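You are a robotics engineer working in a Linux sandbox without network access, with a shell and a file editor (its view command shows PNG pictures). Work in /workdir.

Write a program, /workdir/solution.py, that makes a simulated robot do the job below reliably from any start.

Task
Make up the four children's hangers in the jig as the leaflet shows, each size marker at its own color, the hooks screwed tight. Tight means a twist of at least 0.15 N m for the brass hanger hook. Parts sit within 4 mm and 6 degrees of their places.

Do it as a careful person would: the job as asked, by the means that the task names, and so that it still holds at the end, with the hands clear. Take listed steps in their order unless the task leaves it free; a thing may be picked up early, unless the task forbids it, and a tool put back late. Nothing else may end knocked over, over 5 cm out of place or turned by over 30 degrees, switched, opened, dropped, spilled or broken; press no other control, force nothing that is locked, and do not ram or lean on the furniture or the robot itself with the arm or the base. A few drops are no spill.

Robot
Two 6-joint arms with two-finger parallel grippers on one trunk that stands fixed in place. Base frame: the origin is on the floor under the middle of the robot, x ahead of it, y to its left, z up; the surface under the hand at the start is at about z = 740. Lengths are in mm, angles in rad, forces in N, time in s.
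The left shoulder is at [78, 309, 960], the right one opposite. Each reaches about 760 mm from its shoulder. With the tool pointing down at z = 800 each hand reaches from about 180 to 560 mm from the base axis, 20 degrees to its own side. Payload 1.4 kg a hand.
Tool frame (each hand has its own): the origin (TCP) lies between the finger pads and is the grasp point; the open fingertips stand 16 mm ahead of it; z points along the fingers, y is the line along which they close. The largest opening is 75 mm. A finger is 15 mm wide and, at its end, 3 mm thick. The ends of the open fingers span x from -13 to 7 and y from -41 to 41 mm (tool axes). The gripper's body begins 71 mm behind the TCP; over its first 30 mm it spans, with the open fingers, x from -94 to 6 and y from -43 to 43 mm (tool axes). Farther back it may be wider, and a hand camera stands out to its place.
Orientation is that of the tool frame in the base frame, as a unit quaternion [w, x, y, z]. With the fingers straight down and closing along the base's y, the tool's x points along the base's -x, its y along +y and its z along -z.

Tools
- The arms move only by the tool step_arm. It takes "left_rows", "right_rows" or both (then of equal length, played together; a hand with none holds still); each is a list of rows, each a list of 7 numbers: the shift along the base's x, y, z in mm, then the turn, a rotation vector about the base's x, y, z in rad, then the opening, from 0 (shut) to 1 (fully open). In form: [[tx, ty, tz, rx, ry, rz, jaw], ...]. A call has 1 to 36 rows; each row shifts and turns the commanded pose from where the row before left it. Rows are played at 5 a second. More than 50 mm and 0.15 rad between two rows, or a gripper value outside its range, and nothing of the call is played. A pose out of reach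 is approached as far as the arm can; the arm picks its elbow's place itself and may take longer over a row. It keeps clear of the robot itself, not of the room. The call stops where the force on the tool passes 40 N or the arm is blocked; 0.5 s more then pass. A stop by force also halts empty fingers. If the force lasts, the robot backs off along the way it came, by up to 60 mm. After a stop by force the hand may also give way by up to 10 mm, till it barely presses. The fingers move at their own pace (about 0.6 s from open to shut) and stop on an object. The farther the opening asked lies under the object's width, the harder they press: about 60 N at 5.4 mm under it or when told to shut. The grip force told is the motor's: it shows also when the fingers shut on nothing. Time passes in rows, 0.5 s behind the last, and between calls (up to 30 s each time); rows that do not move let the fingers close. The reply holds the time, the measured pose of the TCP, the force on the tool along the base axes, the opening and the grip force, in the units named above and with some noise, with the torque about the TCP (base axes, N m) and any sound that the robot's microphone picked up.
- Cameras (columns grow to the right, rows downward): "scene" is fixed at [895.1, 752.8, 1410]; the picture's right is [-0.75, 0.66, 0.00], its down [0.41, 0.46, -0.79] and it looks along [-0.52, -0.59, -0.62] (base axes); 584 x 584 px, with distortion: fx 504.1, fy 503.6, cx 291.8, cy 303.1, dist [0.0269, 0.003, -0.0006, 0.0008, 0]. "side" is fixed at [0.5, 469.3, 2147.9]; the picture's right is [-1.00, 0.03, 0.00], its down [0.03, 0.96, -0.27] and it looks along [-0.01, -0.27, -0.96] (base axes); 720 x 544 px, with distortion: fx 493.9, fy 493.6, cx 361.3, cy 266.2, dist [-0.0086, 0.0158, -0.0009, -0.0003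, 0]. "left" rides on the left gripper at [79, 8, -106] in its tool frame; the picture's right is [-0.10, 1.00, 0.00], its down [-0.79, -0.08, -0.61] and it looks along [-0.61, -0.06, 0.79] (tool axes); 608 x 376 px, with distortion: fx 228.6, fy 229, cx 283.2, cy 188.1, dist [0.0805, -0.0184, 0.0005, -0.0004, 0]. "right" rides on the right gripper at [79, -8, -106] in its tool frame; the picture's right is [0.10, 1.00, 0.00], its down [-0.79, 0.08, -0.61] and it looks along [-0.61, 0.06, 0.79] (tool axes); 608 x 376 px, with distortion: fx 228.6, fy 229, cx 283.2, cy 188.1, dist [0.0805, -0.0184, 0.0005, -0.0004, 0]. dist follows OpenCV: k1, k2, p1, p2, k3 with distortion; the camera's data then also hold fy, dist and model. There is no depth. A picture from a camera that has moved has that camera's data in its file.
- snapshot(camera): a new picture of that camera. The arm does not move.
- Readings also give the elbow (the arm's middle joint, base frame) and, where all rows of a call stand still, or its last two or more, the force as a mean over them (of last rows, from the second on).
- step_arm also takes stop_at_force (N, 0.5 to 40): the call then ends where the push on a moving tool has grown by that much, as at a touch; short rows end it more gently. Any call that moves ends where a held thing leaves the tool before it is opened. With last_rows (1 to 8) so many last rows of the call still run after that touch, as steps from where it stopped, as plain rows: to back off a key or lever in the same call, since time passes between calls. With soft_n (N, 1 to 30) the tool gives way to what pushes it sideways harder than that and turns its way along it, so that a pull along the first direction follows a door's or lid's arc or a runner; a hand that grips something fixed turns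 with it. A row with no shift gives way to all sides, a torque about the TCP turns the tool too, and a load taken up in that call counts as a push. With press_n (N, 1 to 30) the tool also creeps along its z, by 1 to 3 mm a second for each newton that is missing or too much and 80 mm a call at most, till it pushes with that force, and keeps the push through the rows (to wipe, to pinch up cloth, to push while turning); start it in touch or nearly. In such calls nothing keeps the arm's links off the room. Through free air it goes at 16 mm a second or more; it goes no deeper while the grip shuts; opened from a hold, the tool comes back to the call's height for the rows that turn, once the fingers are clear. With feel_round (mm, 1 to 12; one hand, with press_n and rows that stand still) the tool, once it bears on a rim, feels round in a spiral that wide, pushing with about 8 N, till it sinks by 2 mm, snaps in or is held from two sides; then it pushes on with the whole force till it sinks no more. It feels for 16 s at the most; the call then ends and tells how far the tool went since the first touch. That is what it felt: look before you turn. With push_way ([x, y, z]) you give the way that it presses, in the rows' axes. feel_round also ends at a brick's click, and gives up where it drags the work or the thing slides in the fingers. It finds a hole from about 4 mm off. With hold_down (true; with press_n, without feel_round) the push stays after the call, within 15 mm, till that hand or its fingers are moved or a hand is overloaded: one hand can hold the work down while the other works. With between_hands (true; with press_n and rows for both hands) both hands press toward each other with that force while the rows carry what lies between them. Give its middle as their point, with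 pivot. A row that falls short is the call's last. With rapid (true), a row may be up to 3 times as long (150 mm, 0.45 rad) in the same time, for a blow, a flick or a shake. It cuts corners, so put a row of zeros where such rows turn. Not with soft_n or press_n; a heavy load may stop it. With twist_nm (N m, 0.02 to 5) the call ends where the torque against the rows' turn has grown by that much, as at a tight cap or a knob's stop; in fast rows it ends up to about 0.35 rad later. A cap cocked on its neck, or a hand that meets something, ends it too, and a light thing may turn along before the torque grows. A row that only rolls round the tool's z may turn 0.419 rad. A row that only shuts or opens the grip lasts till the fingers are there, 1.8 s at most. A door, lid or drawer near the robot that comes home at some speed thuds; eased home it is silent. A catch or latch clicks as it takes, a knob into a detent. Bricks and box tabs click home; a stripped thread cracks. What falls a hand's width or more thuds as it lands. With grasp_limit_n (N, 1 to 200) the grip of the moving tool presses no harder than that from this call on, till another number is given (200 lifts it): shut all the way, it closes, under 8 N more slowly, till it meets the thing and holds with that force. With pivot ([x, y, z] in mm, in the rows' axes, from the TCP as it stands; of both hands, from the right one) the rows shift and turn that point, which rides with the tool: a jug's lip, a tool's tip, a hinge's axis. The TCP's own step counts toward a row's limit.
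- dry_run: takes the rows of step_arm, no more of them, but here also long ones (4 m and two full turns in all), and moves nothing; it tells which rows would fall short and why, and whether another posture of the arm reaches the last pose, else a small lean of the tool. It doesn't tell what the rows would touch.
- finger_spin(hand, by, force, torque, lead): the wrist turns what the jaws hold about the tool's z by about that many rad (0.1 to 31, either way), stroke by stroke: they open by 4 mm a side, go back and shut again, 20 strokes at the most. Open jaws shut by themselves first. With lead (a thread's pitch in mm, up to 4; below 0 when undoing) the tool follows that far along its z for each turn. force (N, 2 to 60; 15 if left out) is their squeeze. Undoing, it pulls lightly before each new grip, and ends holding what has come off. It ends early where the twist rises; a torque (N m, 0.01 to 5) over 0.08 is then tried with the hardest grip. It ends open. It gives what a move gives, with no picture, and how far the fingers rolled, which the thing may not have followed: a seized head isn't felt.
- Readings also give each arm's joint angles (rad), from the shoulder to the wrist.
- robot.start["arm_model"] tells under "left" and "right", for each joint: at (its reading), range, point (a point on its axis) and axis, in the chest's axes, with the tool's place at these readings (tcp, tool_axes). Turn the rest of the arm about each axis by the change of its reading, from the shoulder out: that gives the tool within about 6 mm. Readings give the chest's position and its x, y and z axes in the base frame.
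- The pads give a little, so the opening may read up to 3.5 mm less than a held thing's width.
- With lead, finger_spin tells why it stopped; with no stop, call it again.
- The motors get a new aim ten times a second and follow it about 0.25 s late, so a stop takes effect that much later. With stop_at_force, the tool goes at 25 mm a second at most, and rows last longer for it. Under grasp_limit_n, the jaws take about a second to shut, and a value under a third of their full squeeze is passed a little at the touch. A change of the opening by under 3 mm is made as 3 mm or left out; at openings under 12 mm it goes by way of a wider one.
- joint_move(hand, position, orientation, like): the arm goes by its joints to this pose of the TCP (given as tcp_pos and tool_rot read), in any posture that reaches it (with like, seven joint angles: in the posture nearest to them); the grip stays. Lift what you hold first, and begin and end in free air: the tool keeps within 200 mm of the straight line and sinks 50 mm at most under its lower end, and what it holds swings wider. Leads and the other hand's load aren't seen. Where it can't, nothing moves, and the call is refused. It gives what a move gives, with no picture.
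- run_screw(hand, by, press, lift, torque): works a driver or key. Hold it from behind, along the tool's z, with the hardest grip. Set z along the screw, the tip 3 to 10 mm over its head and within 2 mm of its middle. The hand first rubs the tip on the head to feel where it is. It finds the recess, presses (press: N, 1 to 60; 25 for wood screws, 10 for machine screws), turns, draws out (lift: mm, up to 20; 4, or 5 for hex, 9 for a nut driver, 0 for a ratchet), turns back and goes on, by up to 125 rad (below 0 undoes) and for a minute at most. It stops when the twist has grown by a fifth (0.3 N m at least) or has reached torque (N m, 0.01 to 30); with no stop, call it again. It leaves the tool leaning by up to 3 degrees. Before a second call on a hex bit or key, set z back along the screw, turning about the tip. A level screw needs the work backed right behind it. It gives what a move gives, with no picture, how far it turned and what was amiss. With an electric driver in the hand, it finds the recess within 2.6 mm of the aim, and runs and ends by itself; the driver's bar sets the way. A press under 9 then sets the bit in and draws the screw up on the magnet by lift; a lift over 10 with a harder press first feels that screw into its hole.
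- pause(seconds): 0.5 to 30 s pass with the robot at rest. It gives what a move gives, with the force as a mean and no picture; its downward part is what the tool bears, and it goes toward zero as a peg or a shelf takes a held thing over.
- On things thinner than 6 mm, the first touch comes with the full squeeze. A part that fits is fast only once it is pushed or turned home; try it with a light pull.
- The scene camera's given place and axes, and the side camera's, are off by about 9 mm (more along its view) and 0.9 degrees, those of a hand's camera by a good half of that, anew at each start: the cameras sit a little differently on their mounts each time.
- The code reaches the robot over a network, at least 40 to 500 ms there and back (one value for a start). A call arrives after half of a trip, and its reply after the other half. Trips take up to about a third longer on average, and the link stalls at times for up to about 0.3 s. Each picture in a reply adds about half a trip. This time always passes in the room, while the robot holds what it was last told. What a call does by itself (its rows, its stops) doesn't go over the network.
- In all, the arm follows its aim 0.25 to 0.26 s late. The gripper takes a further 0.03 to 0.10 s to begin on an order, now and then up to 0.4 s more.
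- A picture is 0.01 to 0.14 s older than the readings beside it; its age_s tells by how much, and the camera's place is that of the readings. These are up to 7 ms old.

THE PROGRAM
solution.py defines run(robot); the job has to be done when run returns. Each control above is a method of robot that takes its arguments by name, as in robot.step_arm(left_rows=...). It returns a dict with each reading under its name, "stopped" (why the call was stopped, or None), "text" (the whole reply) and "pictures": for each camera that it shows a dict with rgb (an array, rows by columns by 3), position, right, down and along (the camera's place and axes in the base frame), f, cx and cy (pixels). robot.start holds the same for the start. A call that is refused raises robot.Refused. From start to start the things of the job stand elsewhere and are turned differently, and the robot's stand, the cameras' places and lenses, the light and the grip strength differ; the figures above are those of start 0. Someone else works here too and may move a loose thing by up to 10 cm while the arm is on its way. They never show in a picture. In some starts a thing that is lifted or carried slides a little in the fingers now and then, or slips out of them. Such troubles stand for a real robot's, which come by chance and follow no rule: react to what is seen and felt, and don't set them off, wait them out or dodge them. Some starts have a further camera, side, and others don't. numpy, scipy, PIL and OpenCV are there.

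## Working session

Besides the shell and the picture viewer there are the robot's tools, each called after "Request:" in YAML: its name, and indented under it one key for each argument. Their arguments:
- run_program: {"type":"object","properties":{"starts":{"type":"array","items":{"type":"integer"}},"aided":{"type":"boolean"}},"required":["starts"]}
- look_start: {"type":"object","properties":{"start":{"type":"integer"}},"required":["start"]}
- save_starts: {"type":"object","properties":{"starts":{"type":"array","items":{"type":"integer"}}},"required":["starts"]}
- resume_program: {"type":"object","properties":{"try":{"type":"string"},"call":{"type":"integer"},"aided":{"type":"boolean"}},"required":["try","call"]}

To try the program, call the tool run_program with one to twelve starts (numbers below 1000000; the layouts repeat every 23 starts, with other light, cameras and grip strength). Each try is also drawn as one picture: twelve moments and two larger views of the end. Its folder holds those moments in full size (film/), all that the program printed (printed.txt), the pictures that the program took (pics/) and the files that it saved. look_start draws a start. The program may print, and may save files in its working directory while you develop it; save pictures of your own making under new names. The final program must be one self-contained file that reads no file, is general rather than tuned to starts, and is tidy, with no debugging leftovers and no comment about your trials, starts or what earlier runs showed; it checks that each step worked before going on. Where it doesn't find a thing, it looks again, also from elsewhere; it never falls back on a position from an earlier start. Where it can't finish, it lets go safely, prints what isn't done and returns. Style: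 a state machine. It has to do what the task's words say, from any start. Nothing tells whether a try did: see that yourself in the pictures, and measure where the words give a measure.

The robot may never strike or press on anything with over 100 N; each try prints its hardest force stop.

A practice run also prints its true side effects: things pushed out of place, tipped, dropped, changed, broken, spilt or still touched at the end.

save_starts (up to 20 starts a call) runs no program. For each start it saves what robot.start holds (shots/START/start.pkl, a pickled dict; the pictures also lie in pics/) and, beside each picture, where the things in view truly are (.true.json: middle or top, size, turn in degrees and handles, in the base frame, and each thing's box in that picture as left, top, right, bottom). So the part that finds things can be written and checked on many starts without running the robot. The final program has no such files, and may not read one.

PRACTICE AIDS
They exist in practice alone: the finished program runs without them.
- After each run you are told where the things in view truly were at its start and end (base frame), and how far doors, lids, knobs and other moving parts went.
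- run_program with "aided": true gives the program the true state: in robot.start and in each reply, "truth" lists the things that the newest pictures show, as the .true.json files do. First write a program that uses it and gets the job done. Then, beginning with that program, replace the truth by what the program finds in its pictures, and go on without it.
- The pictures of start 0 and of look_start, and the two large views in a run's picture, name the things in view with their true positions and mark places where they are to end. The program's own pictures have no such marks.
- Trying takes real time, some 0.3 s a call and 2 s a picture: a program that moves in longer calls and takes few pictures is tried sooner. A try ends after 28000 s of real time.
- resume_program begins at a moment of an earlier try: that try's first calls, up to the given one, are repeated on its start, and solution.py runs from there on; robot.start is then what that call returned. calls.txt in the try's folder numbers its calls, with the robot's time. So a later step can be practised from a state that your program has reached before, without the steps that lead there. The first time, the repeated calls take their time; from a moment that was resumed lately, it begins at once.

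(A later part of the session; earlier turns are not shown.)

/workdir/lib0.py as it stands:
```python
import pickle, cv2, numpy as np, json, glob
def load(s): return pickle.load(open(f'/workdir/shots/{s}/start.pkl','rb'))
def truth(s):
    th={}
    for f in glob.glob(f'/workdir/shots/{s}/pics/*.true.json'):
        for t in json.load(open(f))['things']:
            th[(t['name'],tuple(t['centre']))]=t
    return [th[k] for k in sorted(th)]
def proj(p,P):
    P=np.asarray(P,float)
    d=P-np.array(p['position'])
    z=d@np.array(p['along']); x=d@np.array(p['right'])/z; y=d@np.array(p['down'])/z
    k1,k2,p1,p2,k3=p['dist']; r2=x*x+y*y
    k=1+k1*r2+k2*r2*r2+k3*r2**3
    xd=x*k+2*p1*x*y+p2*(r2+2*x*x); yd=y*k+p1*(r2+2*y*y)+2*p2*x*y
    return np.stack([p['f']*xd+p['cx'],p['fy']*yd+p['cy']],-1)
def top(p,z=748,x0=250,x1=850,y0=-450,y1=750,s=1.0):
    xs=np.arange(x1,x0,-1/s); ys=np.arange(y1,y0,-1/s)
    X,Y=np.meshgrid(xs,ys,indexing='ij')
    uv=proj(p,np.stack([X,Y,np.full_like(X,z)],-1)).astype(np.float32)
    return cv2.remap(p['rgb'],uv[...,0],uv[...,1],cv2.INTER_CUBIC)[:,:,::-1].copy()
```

View /workdir/tmp/m0.png

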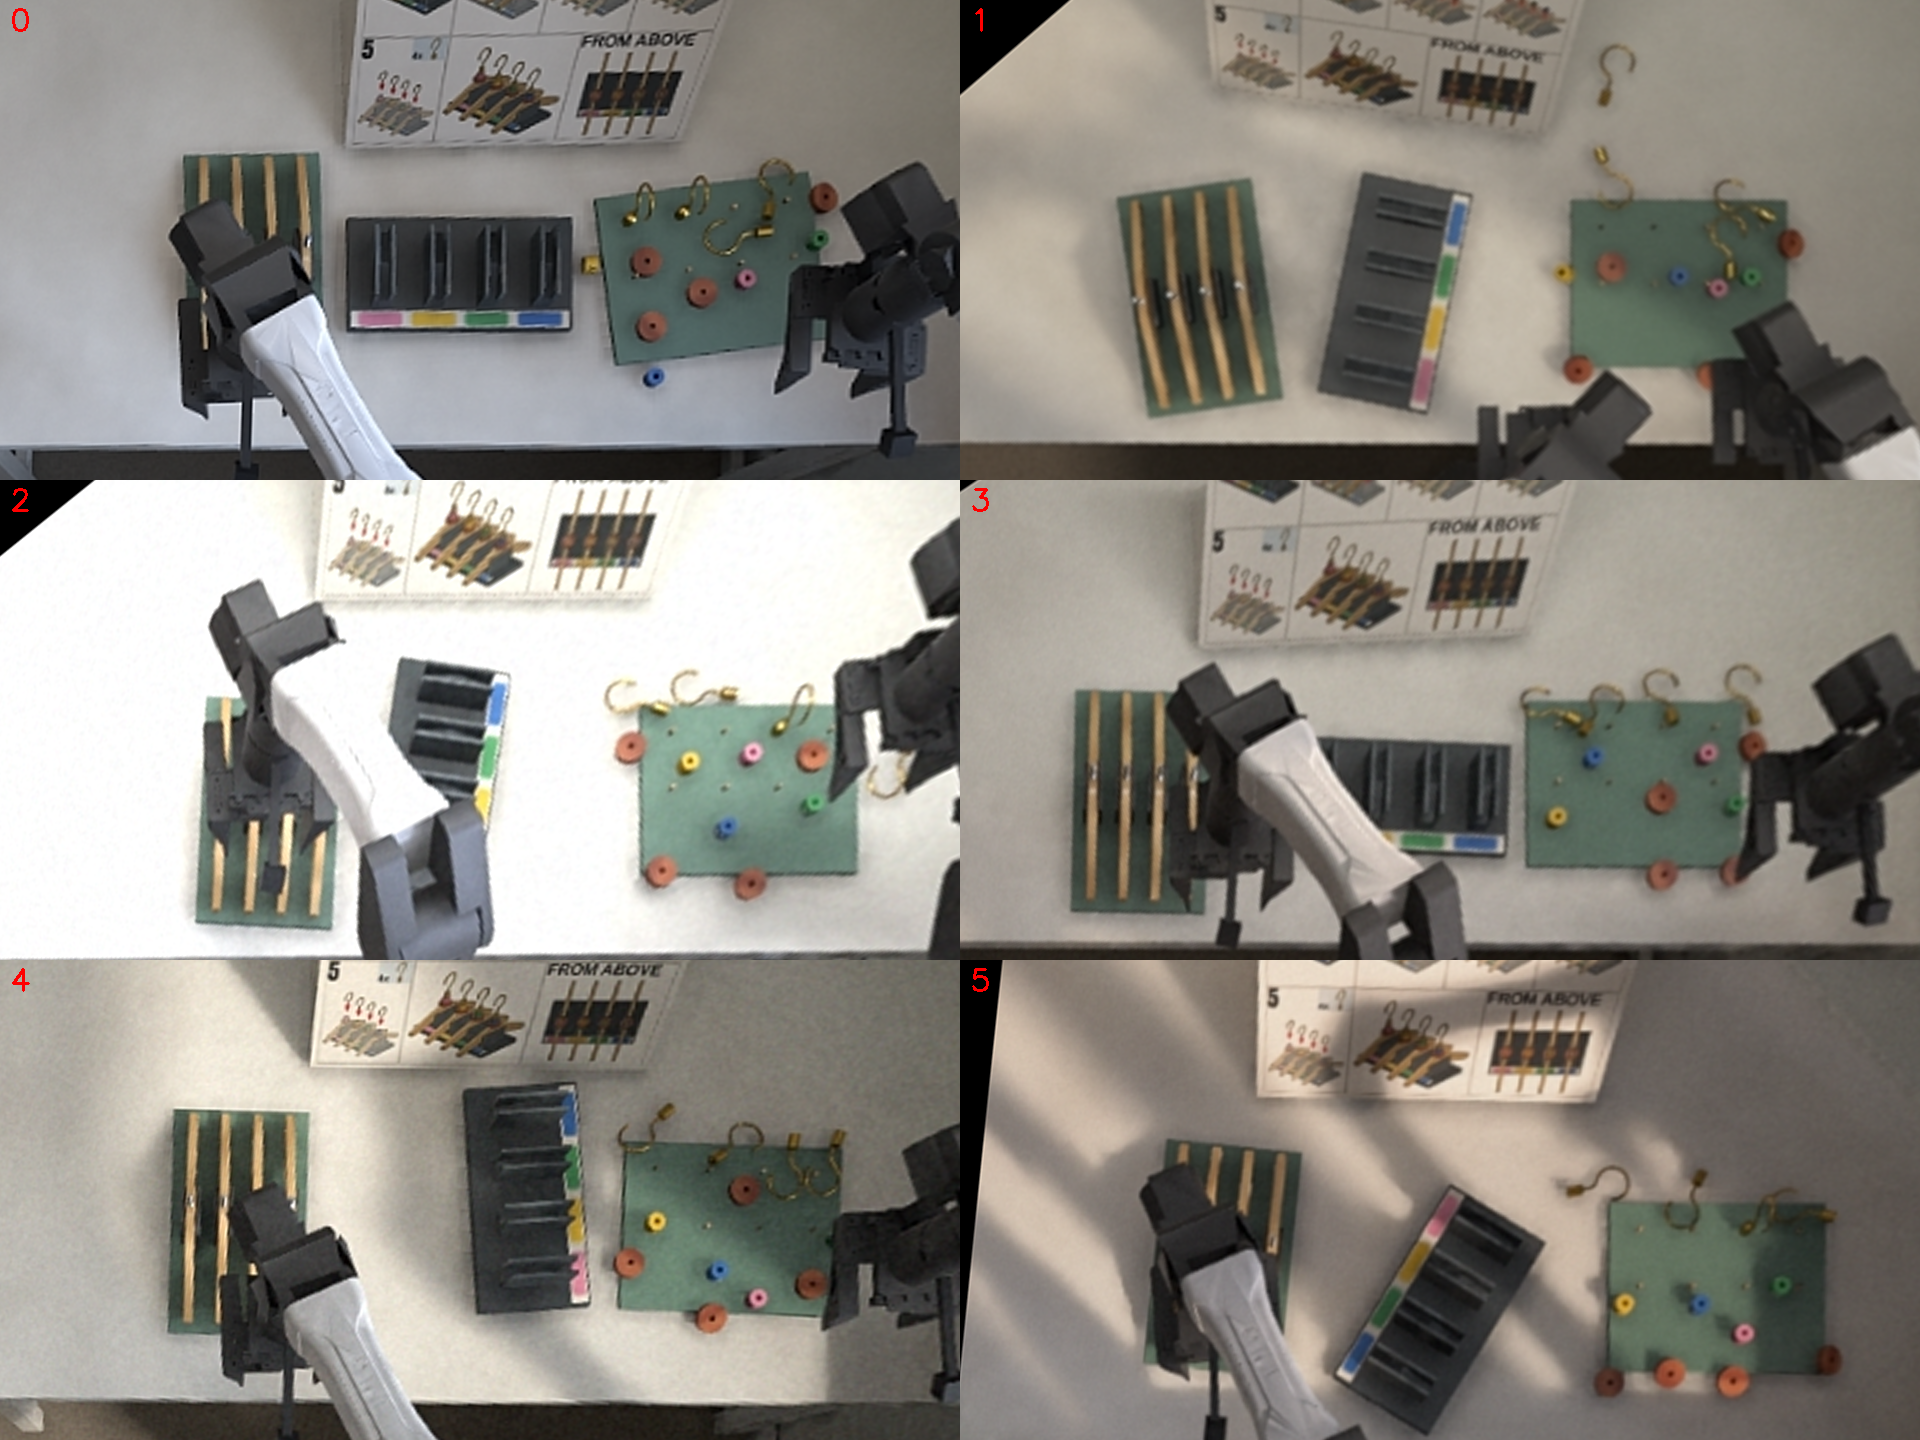

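View /workdir/tmp/m1.png

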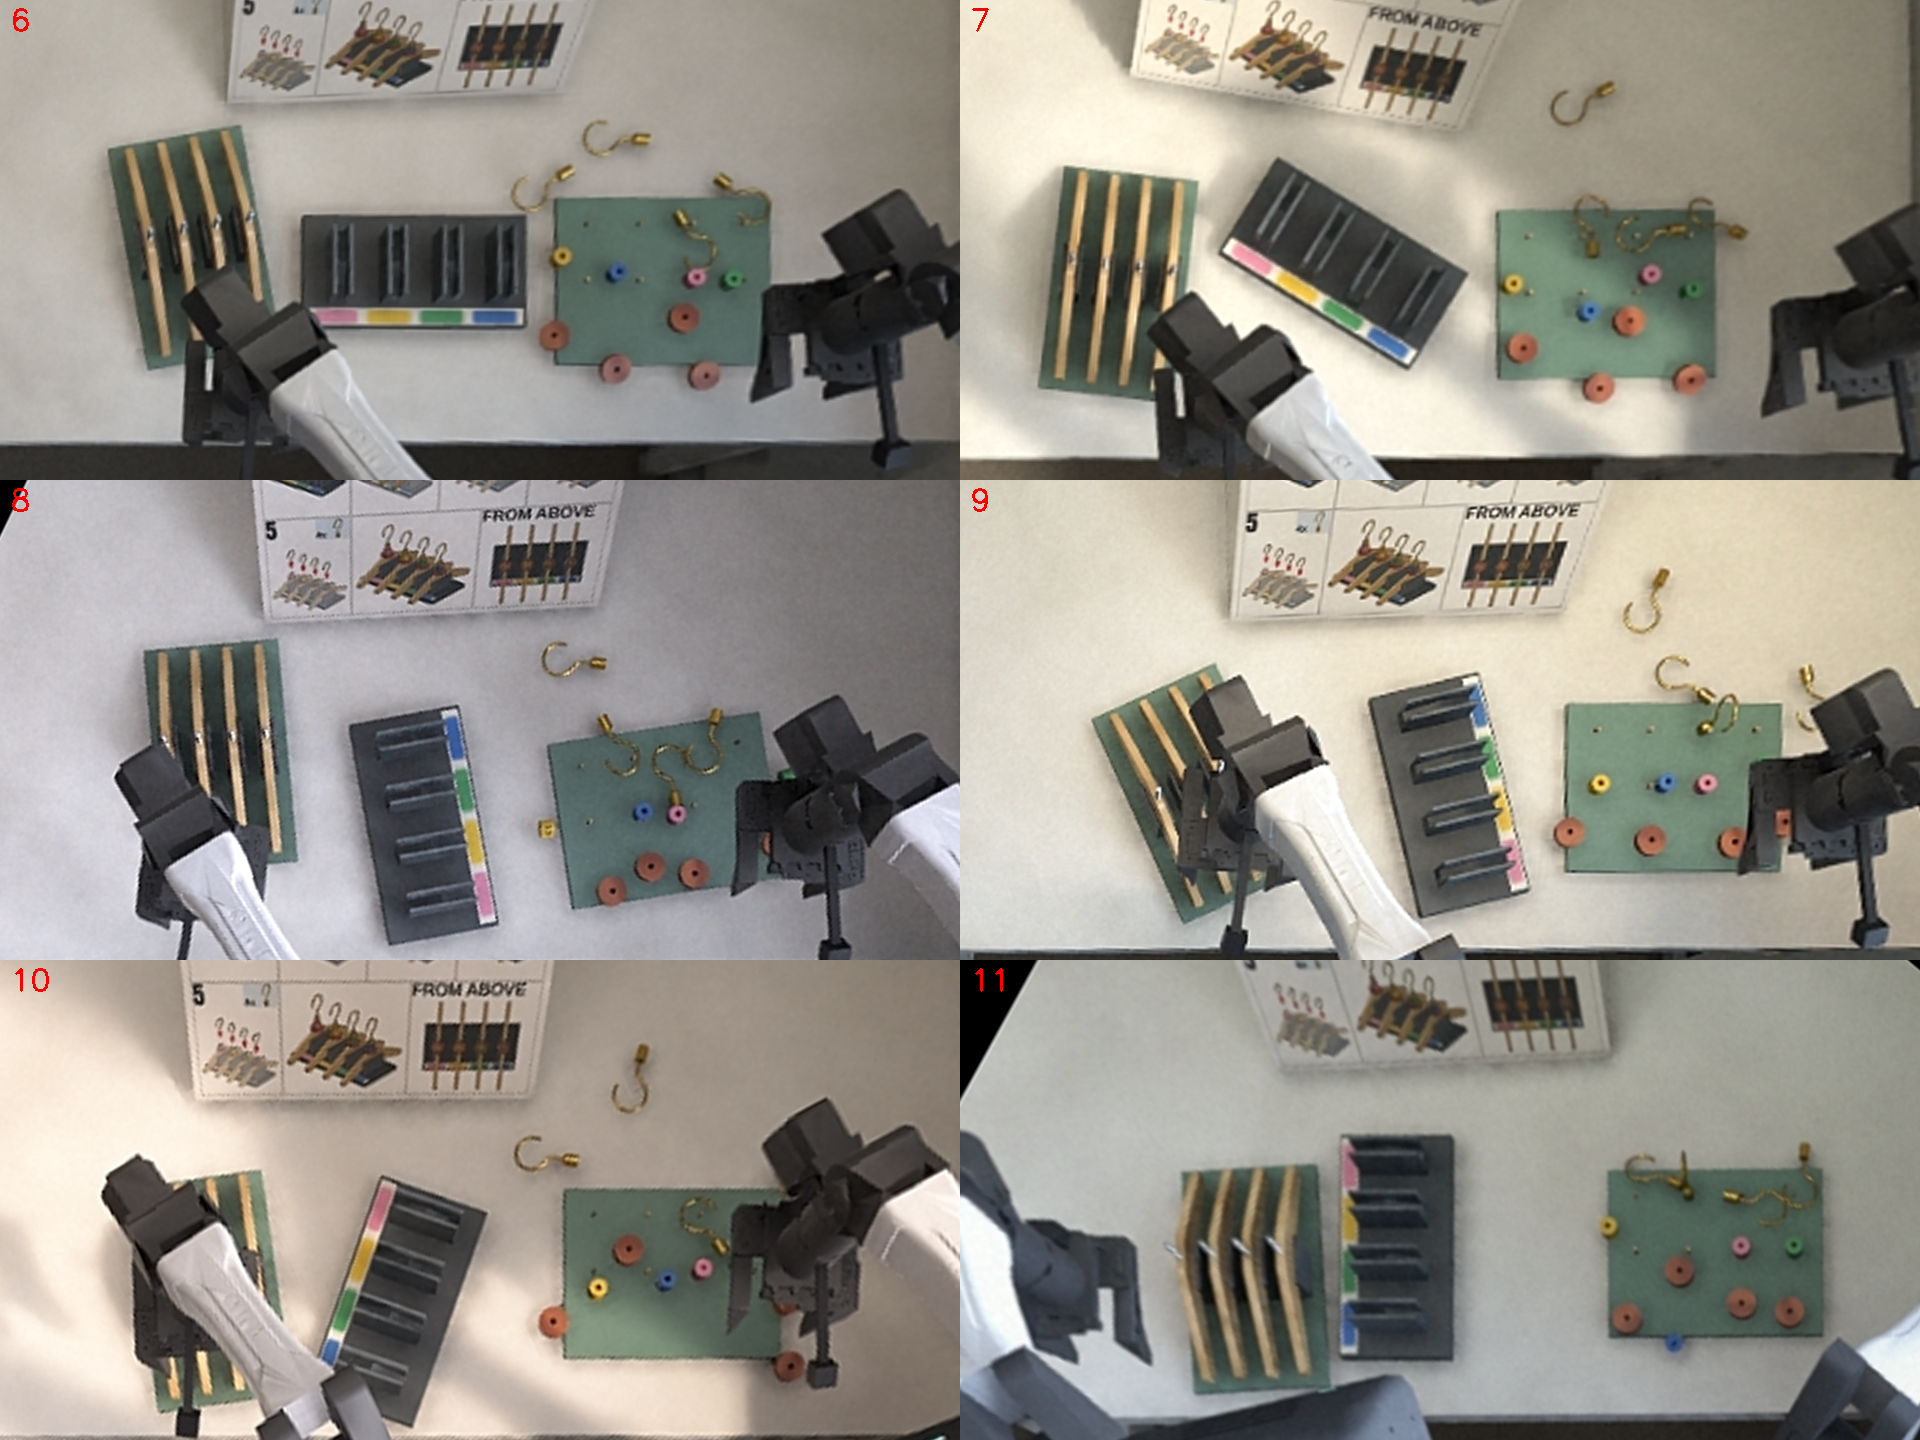

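View /workdir/tmp/m2.png

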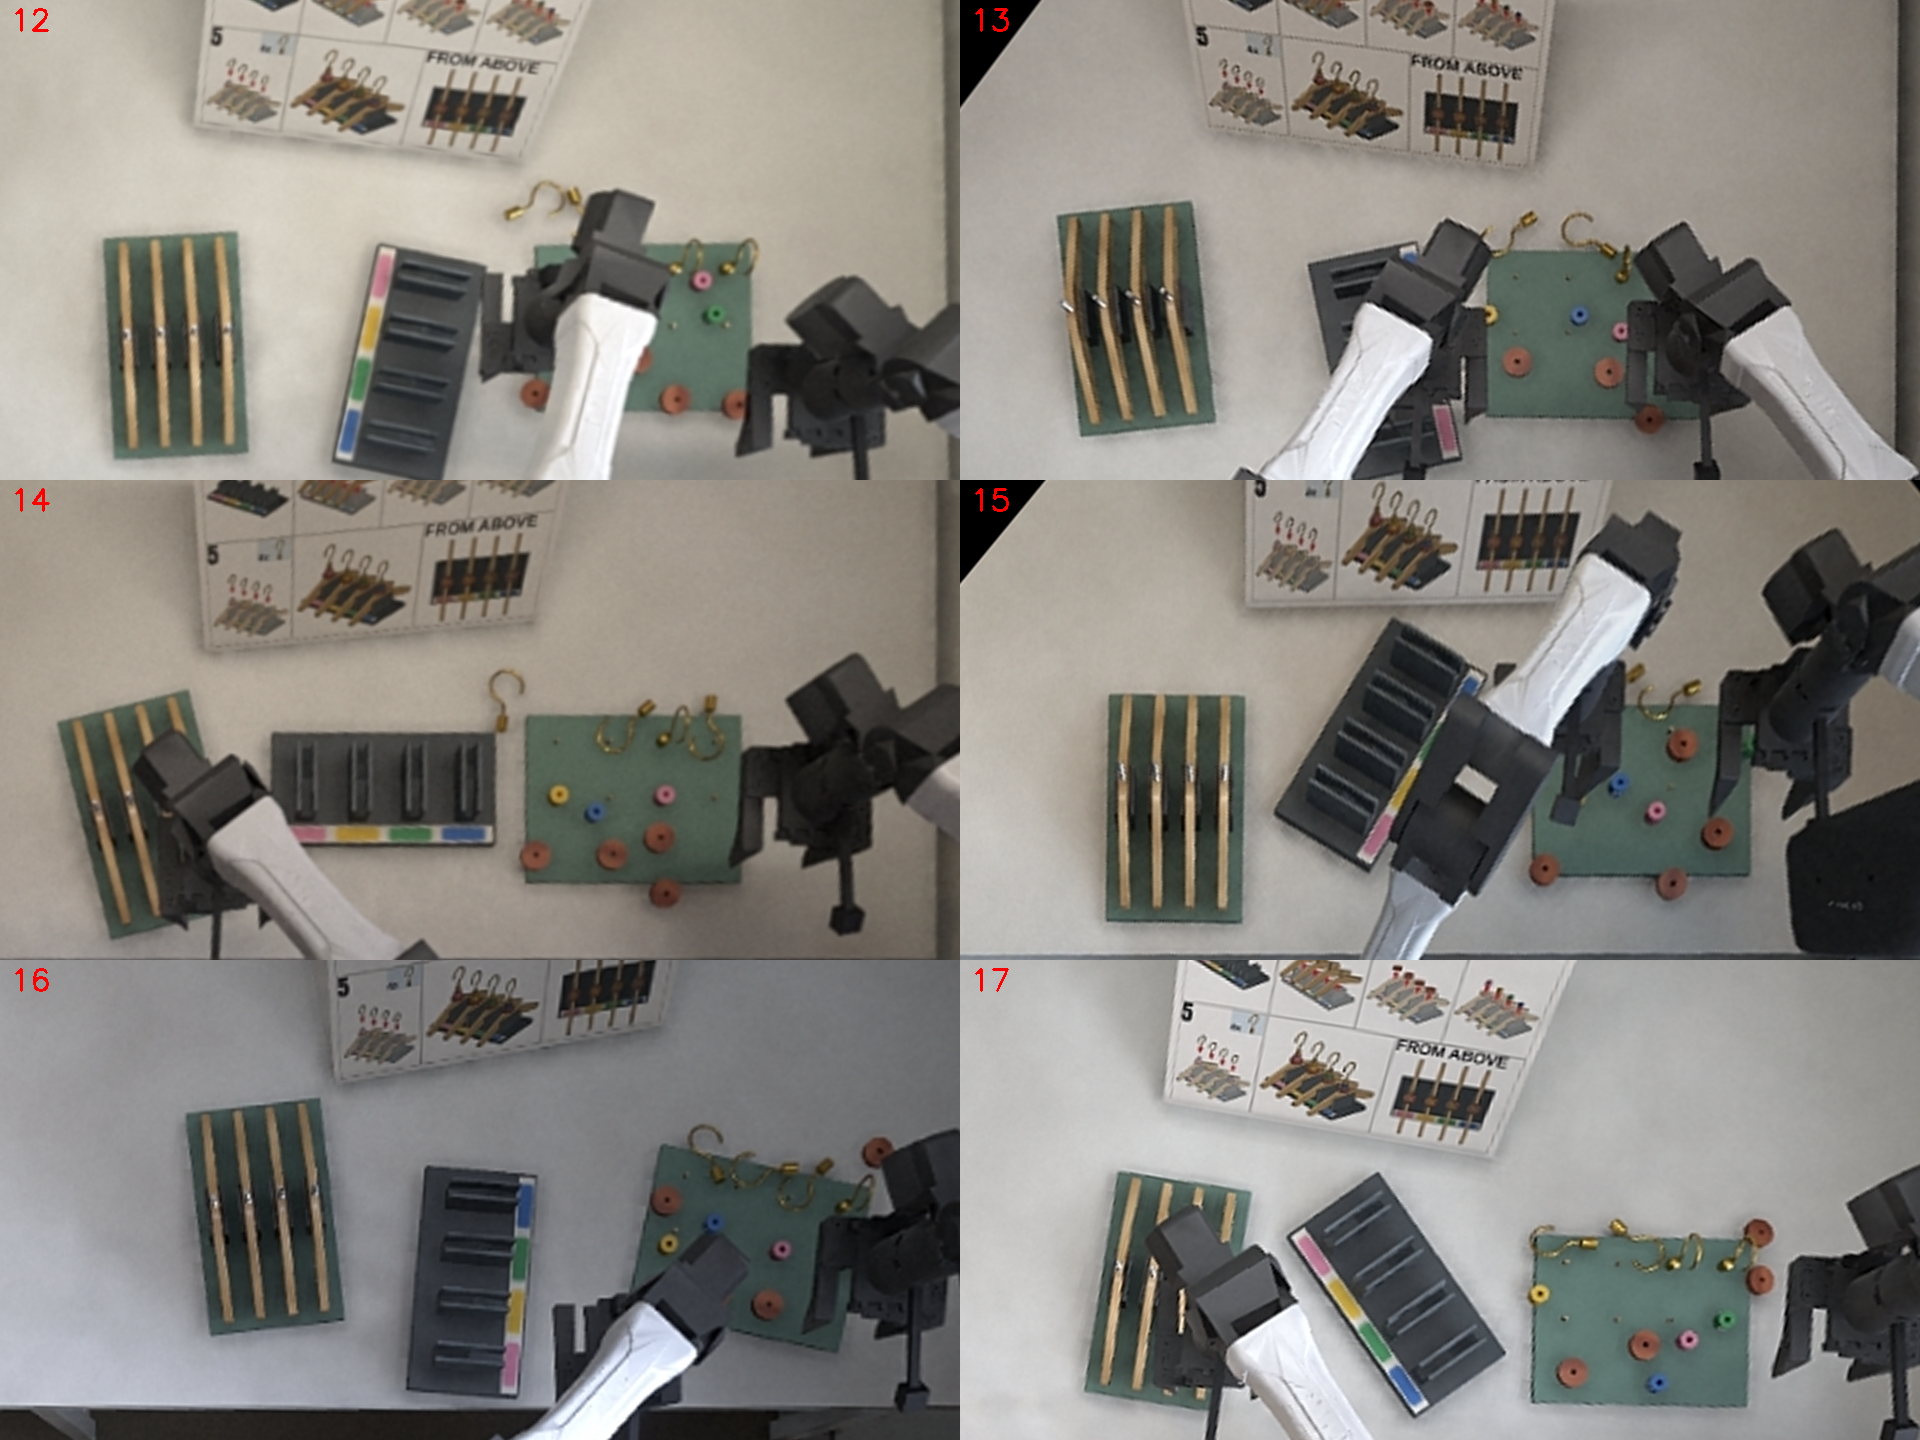

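View /workdir/tmp/m3.png

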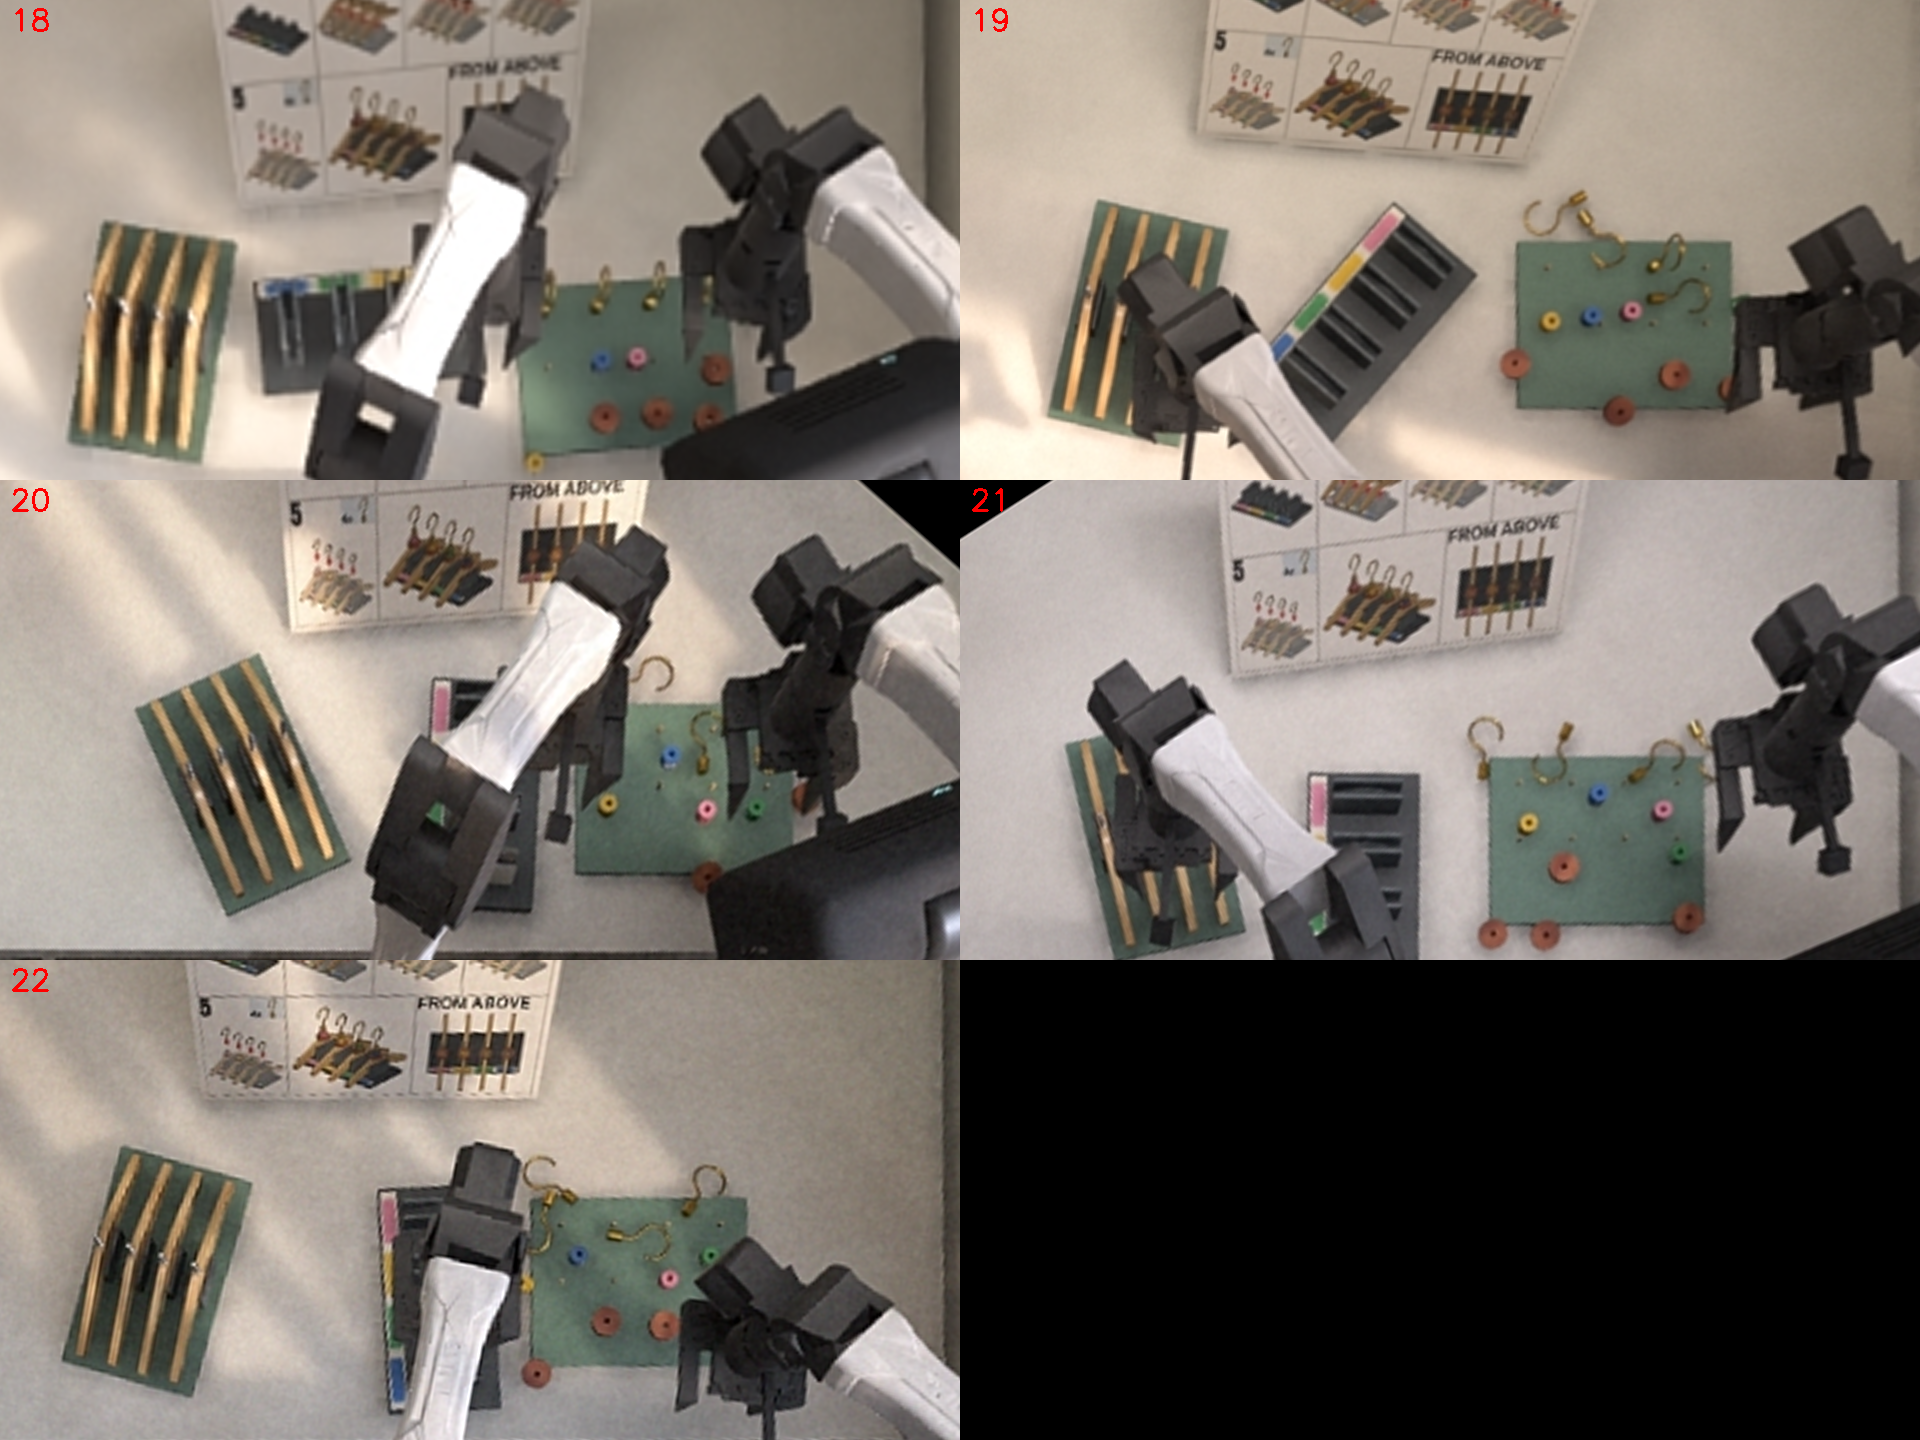

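```bash
cd /workdir && python3 -c "
from lib0 import *
for s in range(23):
    T=truth(s)
    j=[t for t in T if 'jig' in t['name']][0]
    b=[t for t in T if 'body' in t['name']]
    print('==',s,'jig',j['centre'][:2],j['yaw'],' bodies',b[0]['centre'][:2],b[-1]['centre'][:2],b[0]['yaw'])
    print('    hooks',[(int(t['centre'][0]),int(t['centre'][1]),int(t['centre'][2]),int(t['tilt'])) for t in T if 'hook' in t['name']])
    print('    odd markers',[(t['name'][:4],int(t['centre'][0]),int(t['centre'][1]),int(t['centre'][2]),int(t['tilt'])) for t in T if 'marker' in t['name'] and t['tilt']>0], 'ring tilts',[int(t['tilt']) for t in T if 'ring' in t['name']])
"
```

```text
== 0 jig [508.0, 170.0] -90.0  bodies [519.0, 485.0] [521.0, 405.0] 1.0
    hooks [(556, -176, 753, 95), (575, -41, 788, 0), (583, -106, 788, 0)]
    odd markers [('yell', 520, 7, 750, 90)] ring tilts [0, 0, 0, 16]
== 1 jig [485.0, 210.0] -12.0  bodies [470.0, 513.0] [488.0, 394.0] 8.0
    hooks [(544, -205, 753, 95), (630, -58, 749, 87), (759, -62, 745, 95)]
    odd markers [('yell', 510, 0, 752, 31)] ring tilts [18, 25, 0, 27]
== 2 jig [462.0, 193.0] -9.0  bodies [421.0, 342.0] [428.0, 462.0] -3.0
    hooks [(518, -228, 788, 0), (557, -55, 750, 102), (572, -140, 745, 95)]
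    odd markers [] ring tilts [15, 0, 0, 15]
== 3 jig [479.0, 205.0] -92.0  bodies [473.0, 467.0] [475.0, 587.0] -1.0
    hooks [(587, -48, 752, 97), (591, 12, 751, 101), (607, -132, 750, 102)]
    odd markers [] ring tilts [16, 21, 0, 16]
== 4 jig [549.0, 104.0] 4.0  bodies [518.0, 403.0] [520.0, 523.0] -1.0
    hooks [(588, -220, 753, 95), (617, -155, 751, 100), (638, -46, 748, 88)]
    odd markers [] ring tilts [19, 0, 0, 0]
== 5 jig [417.0, 151.0] 149.0  bodies [476.0, 360.0] [488.0, 479.0] -6.0
    hooks [(518, -228, 788, 0), (555, -158, 750, 86), (574, -48, 745, 95)]
    odd markers [] ring tilts [15, 17, 25, 27]
== 6 jig [508.0, 220.0] -90.0  bodies [529.0, 552.0] [551.0, 434.0] 10.0
    hooks [(547, -128, 753, 95), (617, 56, 745, 95), (677, -36, 745, 95)]
    odd markers [] ring tilts [15, 21, 23, 0]
== 7 jig [536.0, 284.0] -122.0  bodies [506.0, 504.0] [520.0, 623.0] -7.0
    hooks [(571, -95, 753, 95), (581, -24, 752, 96), (740, -17, 745, 95)]
    odd markers [] ring tilts [15, 23, 0, 0]
== 8 jig [419.0, 209.0] 10.0  bodies [502.0, 524.0] [513.0, 404.0] 5.0
    hooks [(481, -101, 753, 95), (520, -33, 750, 90), (627, 19, 745, 95)]
    odd markers [('gree', 479, -248, 750, 90), ('yell', 415, 55, 750, 90)] ring tilts [0, 0, 0, 0]
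== 9 jig [437.0, 138.0] 13.0  bodies [416.0, 504.0] [466.0, 394.0] 24.0
    hooks [(518, -178, 788, 0), (579, -158, 748, 100), (680, -114, 745, 95)]
    odd markers [] ring tilts [0, 0, 0, 0]
== 10 jig [411.0, 248.0] 161.0  bodies [418.0, 540.0] [435.0, 421.0] 8.0
    hooks [(503, -134, 753, 95), (594, 62, 745, 95), (689, -48, 745, 95)]
    odd markers [] ring tilts [15, 15, 26, 0]
== 11 jig [505.0, 204.0] 180.0  bodies [466.0, 444.0] [472.0, 324.0] 3.0
    hooks [(556, -246, 753, 95), (568, -162, 788, 0), (595, -119, 752, 98)]
    odd markers [('blue', 383, -143, 752, 29)] ring tilts [0, 0, 0, 0]
== 12 jig [404.0, 251.0] 168.0  bodies [429.0, 604.0] [434.0, 484.0] 2.0
    hooks [(518, -78, 788, 0), (585, 30, 749, 88), (606, 90, 745, 95)]
    odd markers [] ring tilts [0, 0, 25, 0]
== 13 jig [409.0, 217.0] 12.0  bodies [454.0, 591.0] [469.0, 472.0] 7.0
    hooks [(518, -78, 788, 0), (569, -38, 750, 102), (574, 64, 748, 89)]
    odd markers [] ring tilts [27, 0, 0, 22]
== 14 jig [458.0, 270.0] -90.0  bodies [414.0, 620.0] [443.0, 504.0] 14.0
    hooks [(518, -78, 788, 0), (537, -33, 753, 95), (572, 117, 745, 95)]
    odd markers [] ring tilts [15, 0, 0, 0]
== 15 jig [502.0, 230.0] -31.0  bodies [426.0, 425.0] [428.0, 545.0] -1.0
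    hooks [(561, -127, 749, 87), (572, -62, 749, 88), (633, -10, 745, 95)]
    odd markers [] ring tilts [15, 0, 0, 0]
== 16 jig [451.0, 169.0] -5.0  bodies [528.0, 487.0] [542.0, 367.0] 7.0
    hooks [(575, -249, 750, 90), (592, -195, 753, 95), (613, -128, 750, 102)]
    odd markers [] ring tilts [0, 0, 0, 0]
== 17 jig [431.0, 217.0] -144.0  bodies [426.0, 444.0] [443.0, 563.0] -8.0
    hooks [(473, -126, 788, 0), (500, -83, 750, 90), (500, 10, 751, 99)]
    odd markers [] ring tilts [0, 0, 17, 18]
== 18 jig [453.0, 272.0] 95.0  bodies [428.0, 486.0] [447.0, 604.0] -9.0
    hooks [(472, 56, 788, 0), (477, -9, 788, 0), (482, -75, 788, 0)]
    odd markers [('gree', 469, -197, 750, 90), ('yell', 285, 68, 752, 27)] ring tilts [0, 0, 0, 0]
== 19 jig [449.0, 236.0] 139.0  bodies [437.0, 458.0] [464.0, 575.0] -13.0
    hooks [(518, -128, 788, 0), (556, -63, 749, 87), (592, -9, 745, 95)]
    odd markers [('gree', 472, -239, 752, 29)] ring tilts [23, 0, 0, 22]
== 20 jig [437.0, 157.0] 177.0  bodies [427.0, 509.0] [476.0, 400.0] 24.0
    hooks [(502, -119, 753, 95), (551, 32, 750, 90), (586, -42, 745, 95)]
    odd markers [] ring tilts [15, 20, 15, 20]
== 21 jig [340.0, 250.0] 179.0  bodies [390.0, 569.0] [417.0, 452.0] 13.0
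    hooks [(493, -117, 752, 97), (505, 8, 750, 86), (516, 96, 745, 95)]
    odd markers [] ring tilts [15, 16, 0, 0]
== 22 jig [426.0, 206.0] -177.0  bodies [446.0, 501.0] [479.0, 616.0] -16.0
    hooks [(499, -43, 753, 95), (521, 80, 753, 95), (572, 66, 749, 102)]
    odd markers [('yell', 445, 101, 752, 27)] ring tilts [18, 17, 0, 0]
```

Request:
look_start:
  start: 18

```text
t: 0.0
left_tcp_pos: [283.7, 176.1, 1031.0]
left_tool_rot: [-0.001, 0.001, 1.0, -0.001]
left_ft_force: [-1.1, 0.1, -0.7]
left_moment: [0.04, 0.03, 0.03]
left_opening: 75.1
left_grip_force: 0.2
left_joint angles: [0.433, 0.105, 0.0, 1.511, 1.525, 1.567, 0.431]
left_elbow: [103.0, 280.0, 1223.0]
right_tcp_pos: [318.8, -102.2, 970.3]
right_tool_rot: [0.002, -0.002, 1.0, 0.0]
right_ft_force: [0.3, -0.6, -0.3]
right_moment: [0.0, -0.01, 0.05]
right_opening: 75.1
right_grip_force: 0.3
right_joint angles: [0.579, 0.342, 0.0, 1.461, 1.337, 1.573, 0.578]
right_elbow: [151.0, -240.1, 1209.1]
chest position: [-0.1, -0.0, 960.0]
chest axes: [[1.0, 0.0004, 0.0], [-0.0004, 1.0, 0.0], [0.0, 0.0, 1.0]]
pictures: runs/003_start18/pics/000_scene.png, runs/003_start18/pics/000_right.png, runs/003_start18/pics/000_left.png, runs/003_start18/pics/000_side.png
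```

View /workdir/runs/003_start18/pics/000_right.png

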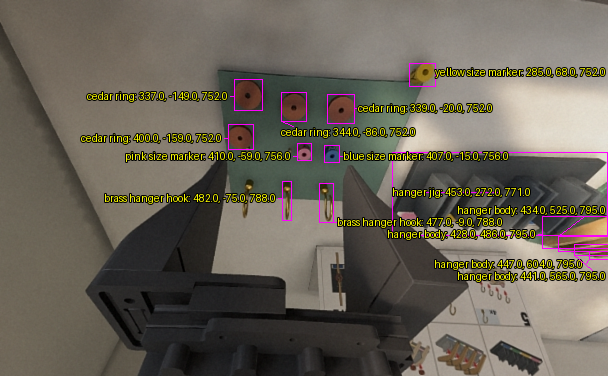

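```bash
cd /workdir && python3 -c "
from lib0 import *
ims=[]
for s in [3,18,9,12]:
    d=load(s)
    ims.append(cv2.resize(d['pictures']['right']['rgb'][:,:,::-1],None,fx=1.6,fy=1.6,interpolation=cv2.INTER_CUBIC))
cv2.imwrite('tmp/a.png',np.vstack([np.hstack(ims[:2]),np.hstack(ims[2:])]))
"
```

```text
(no output)
```

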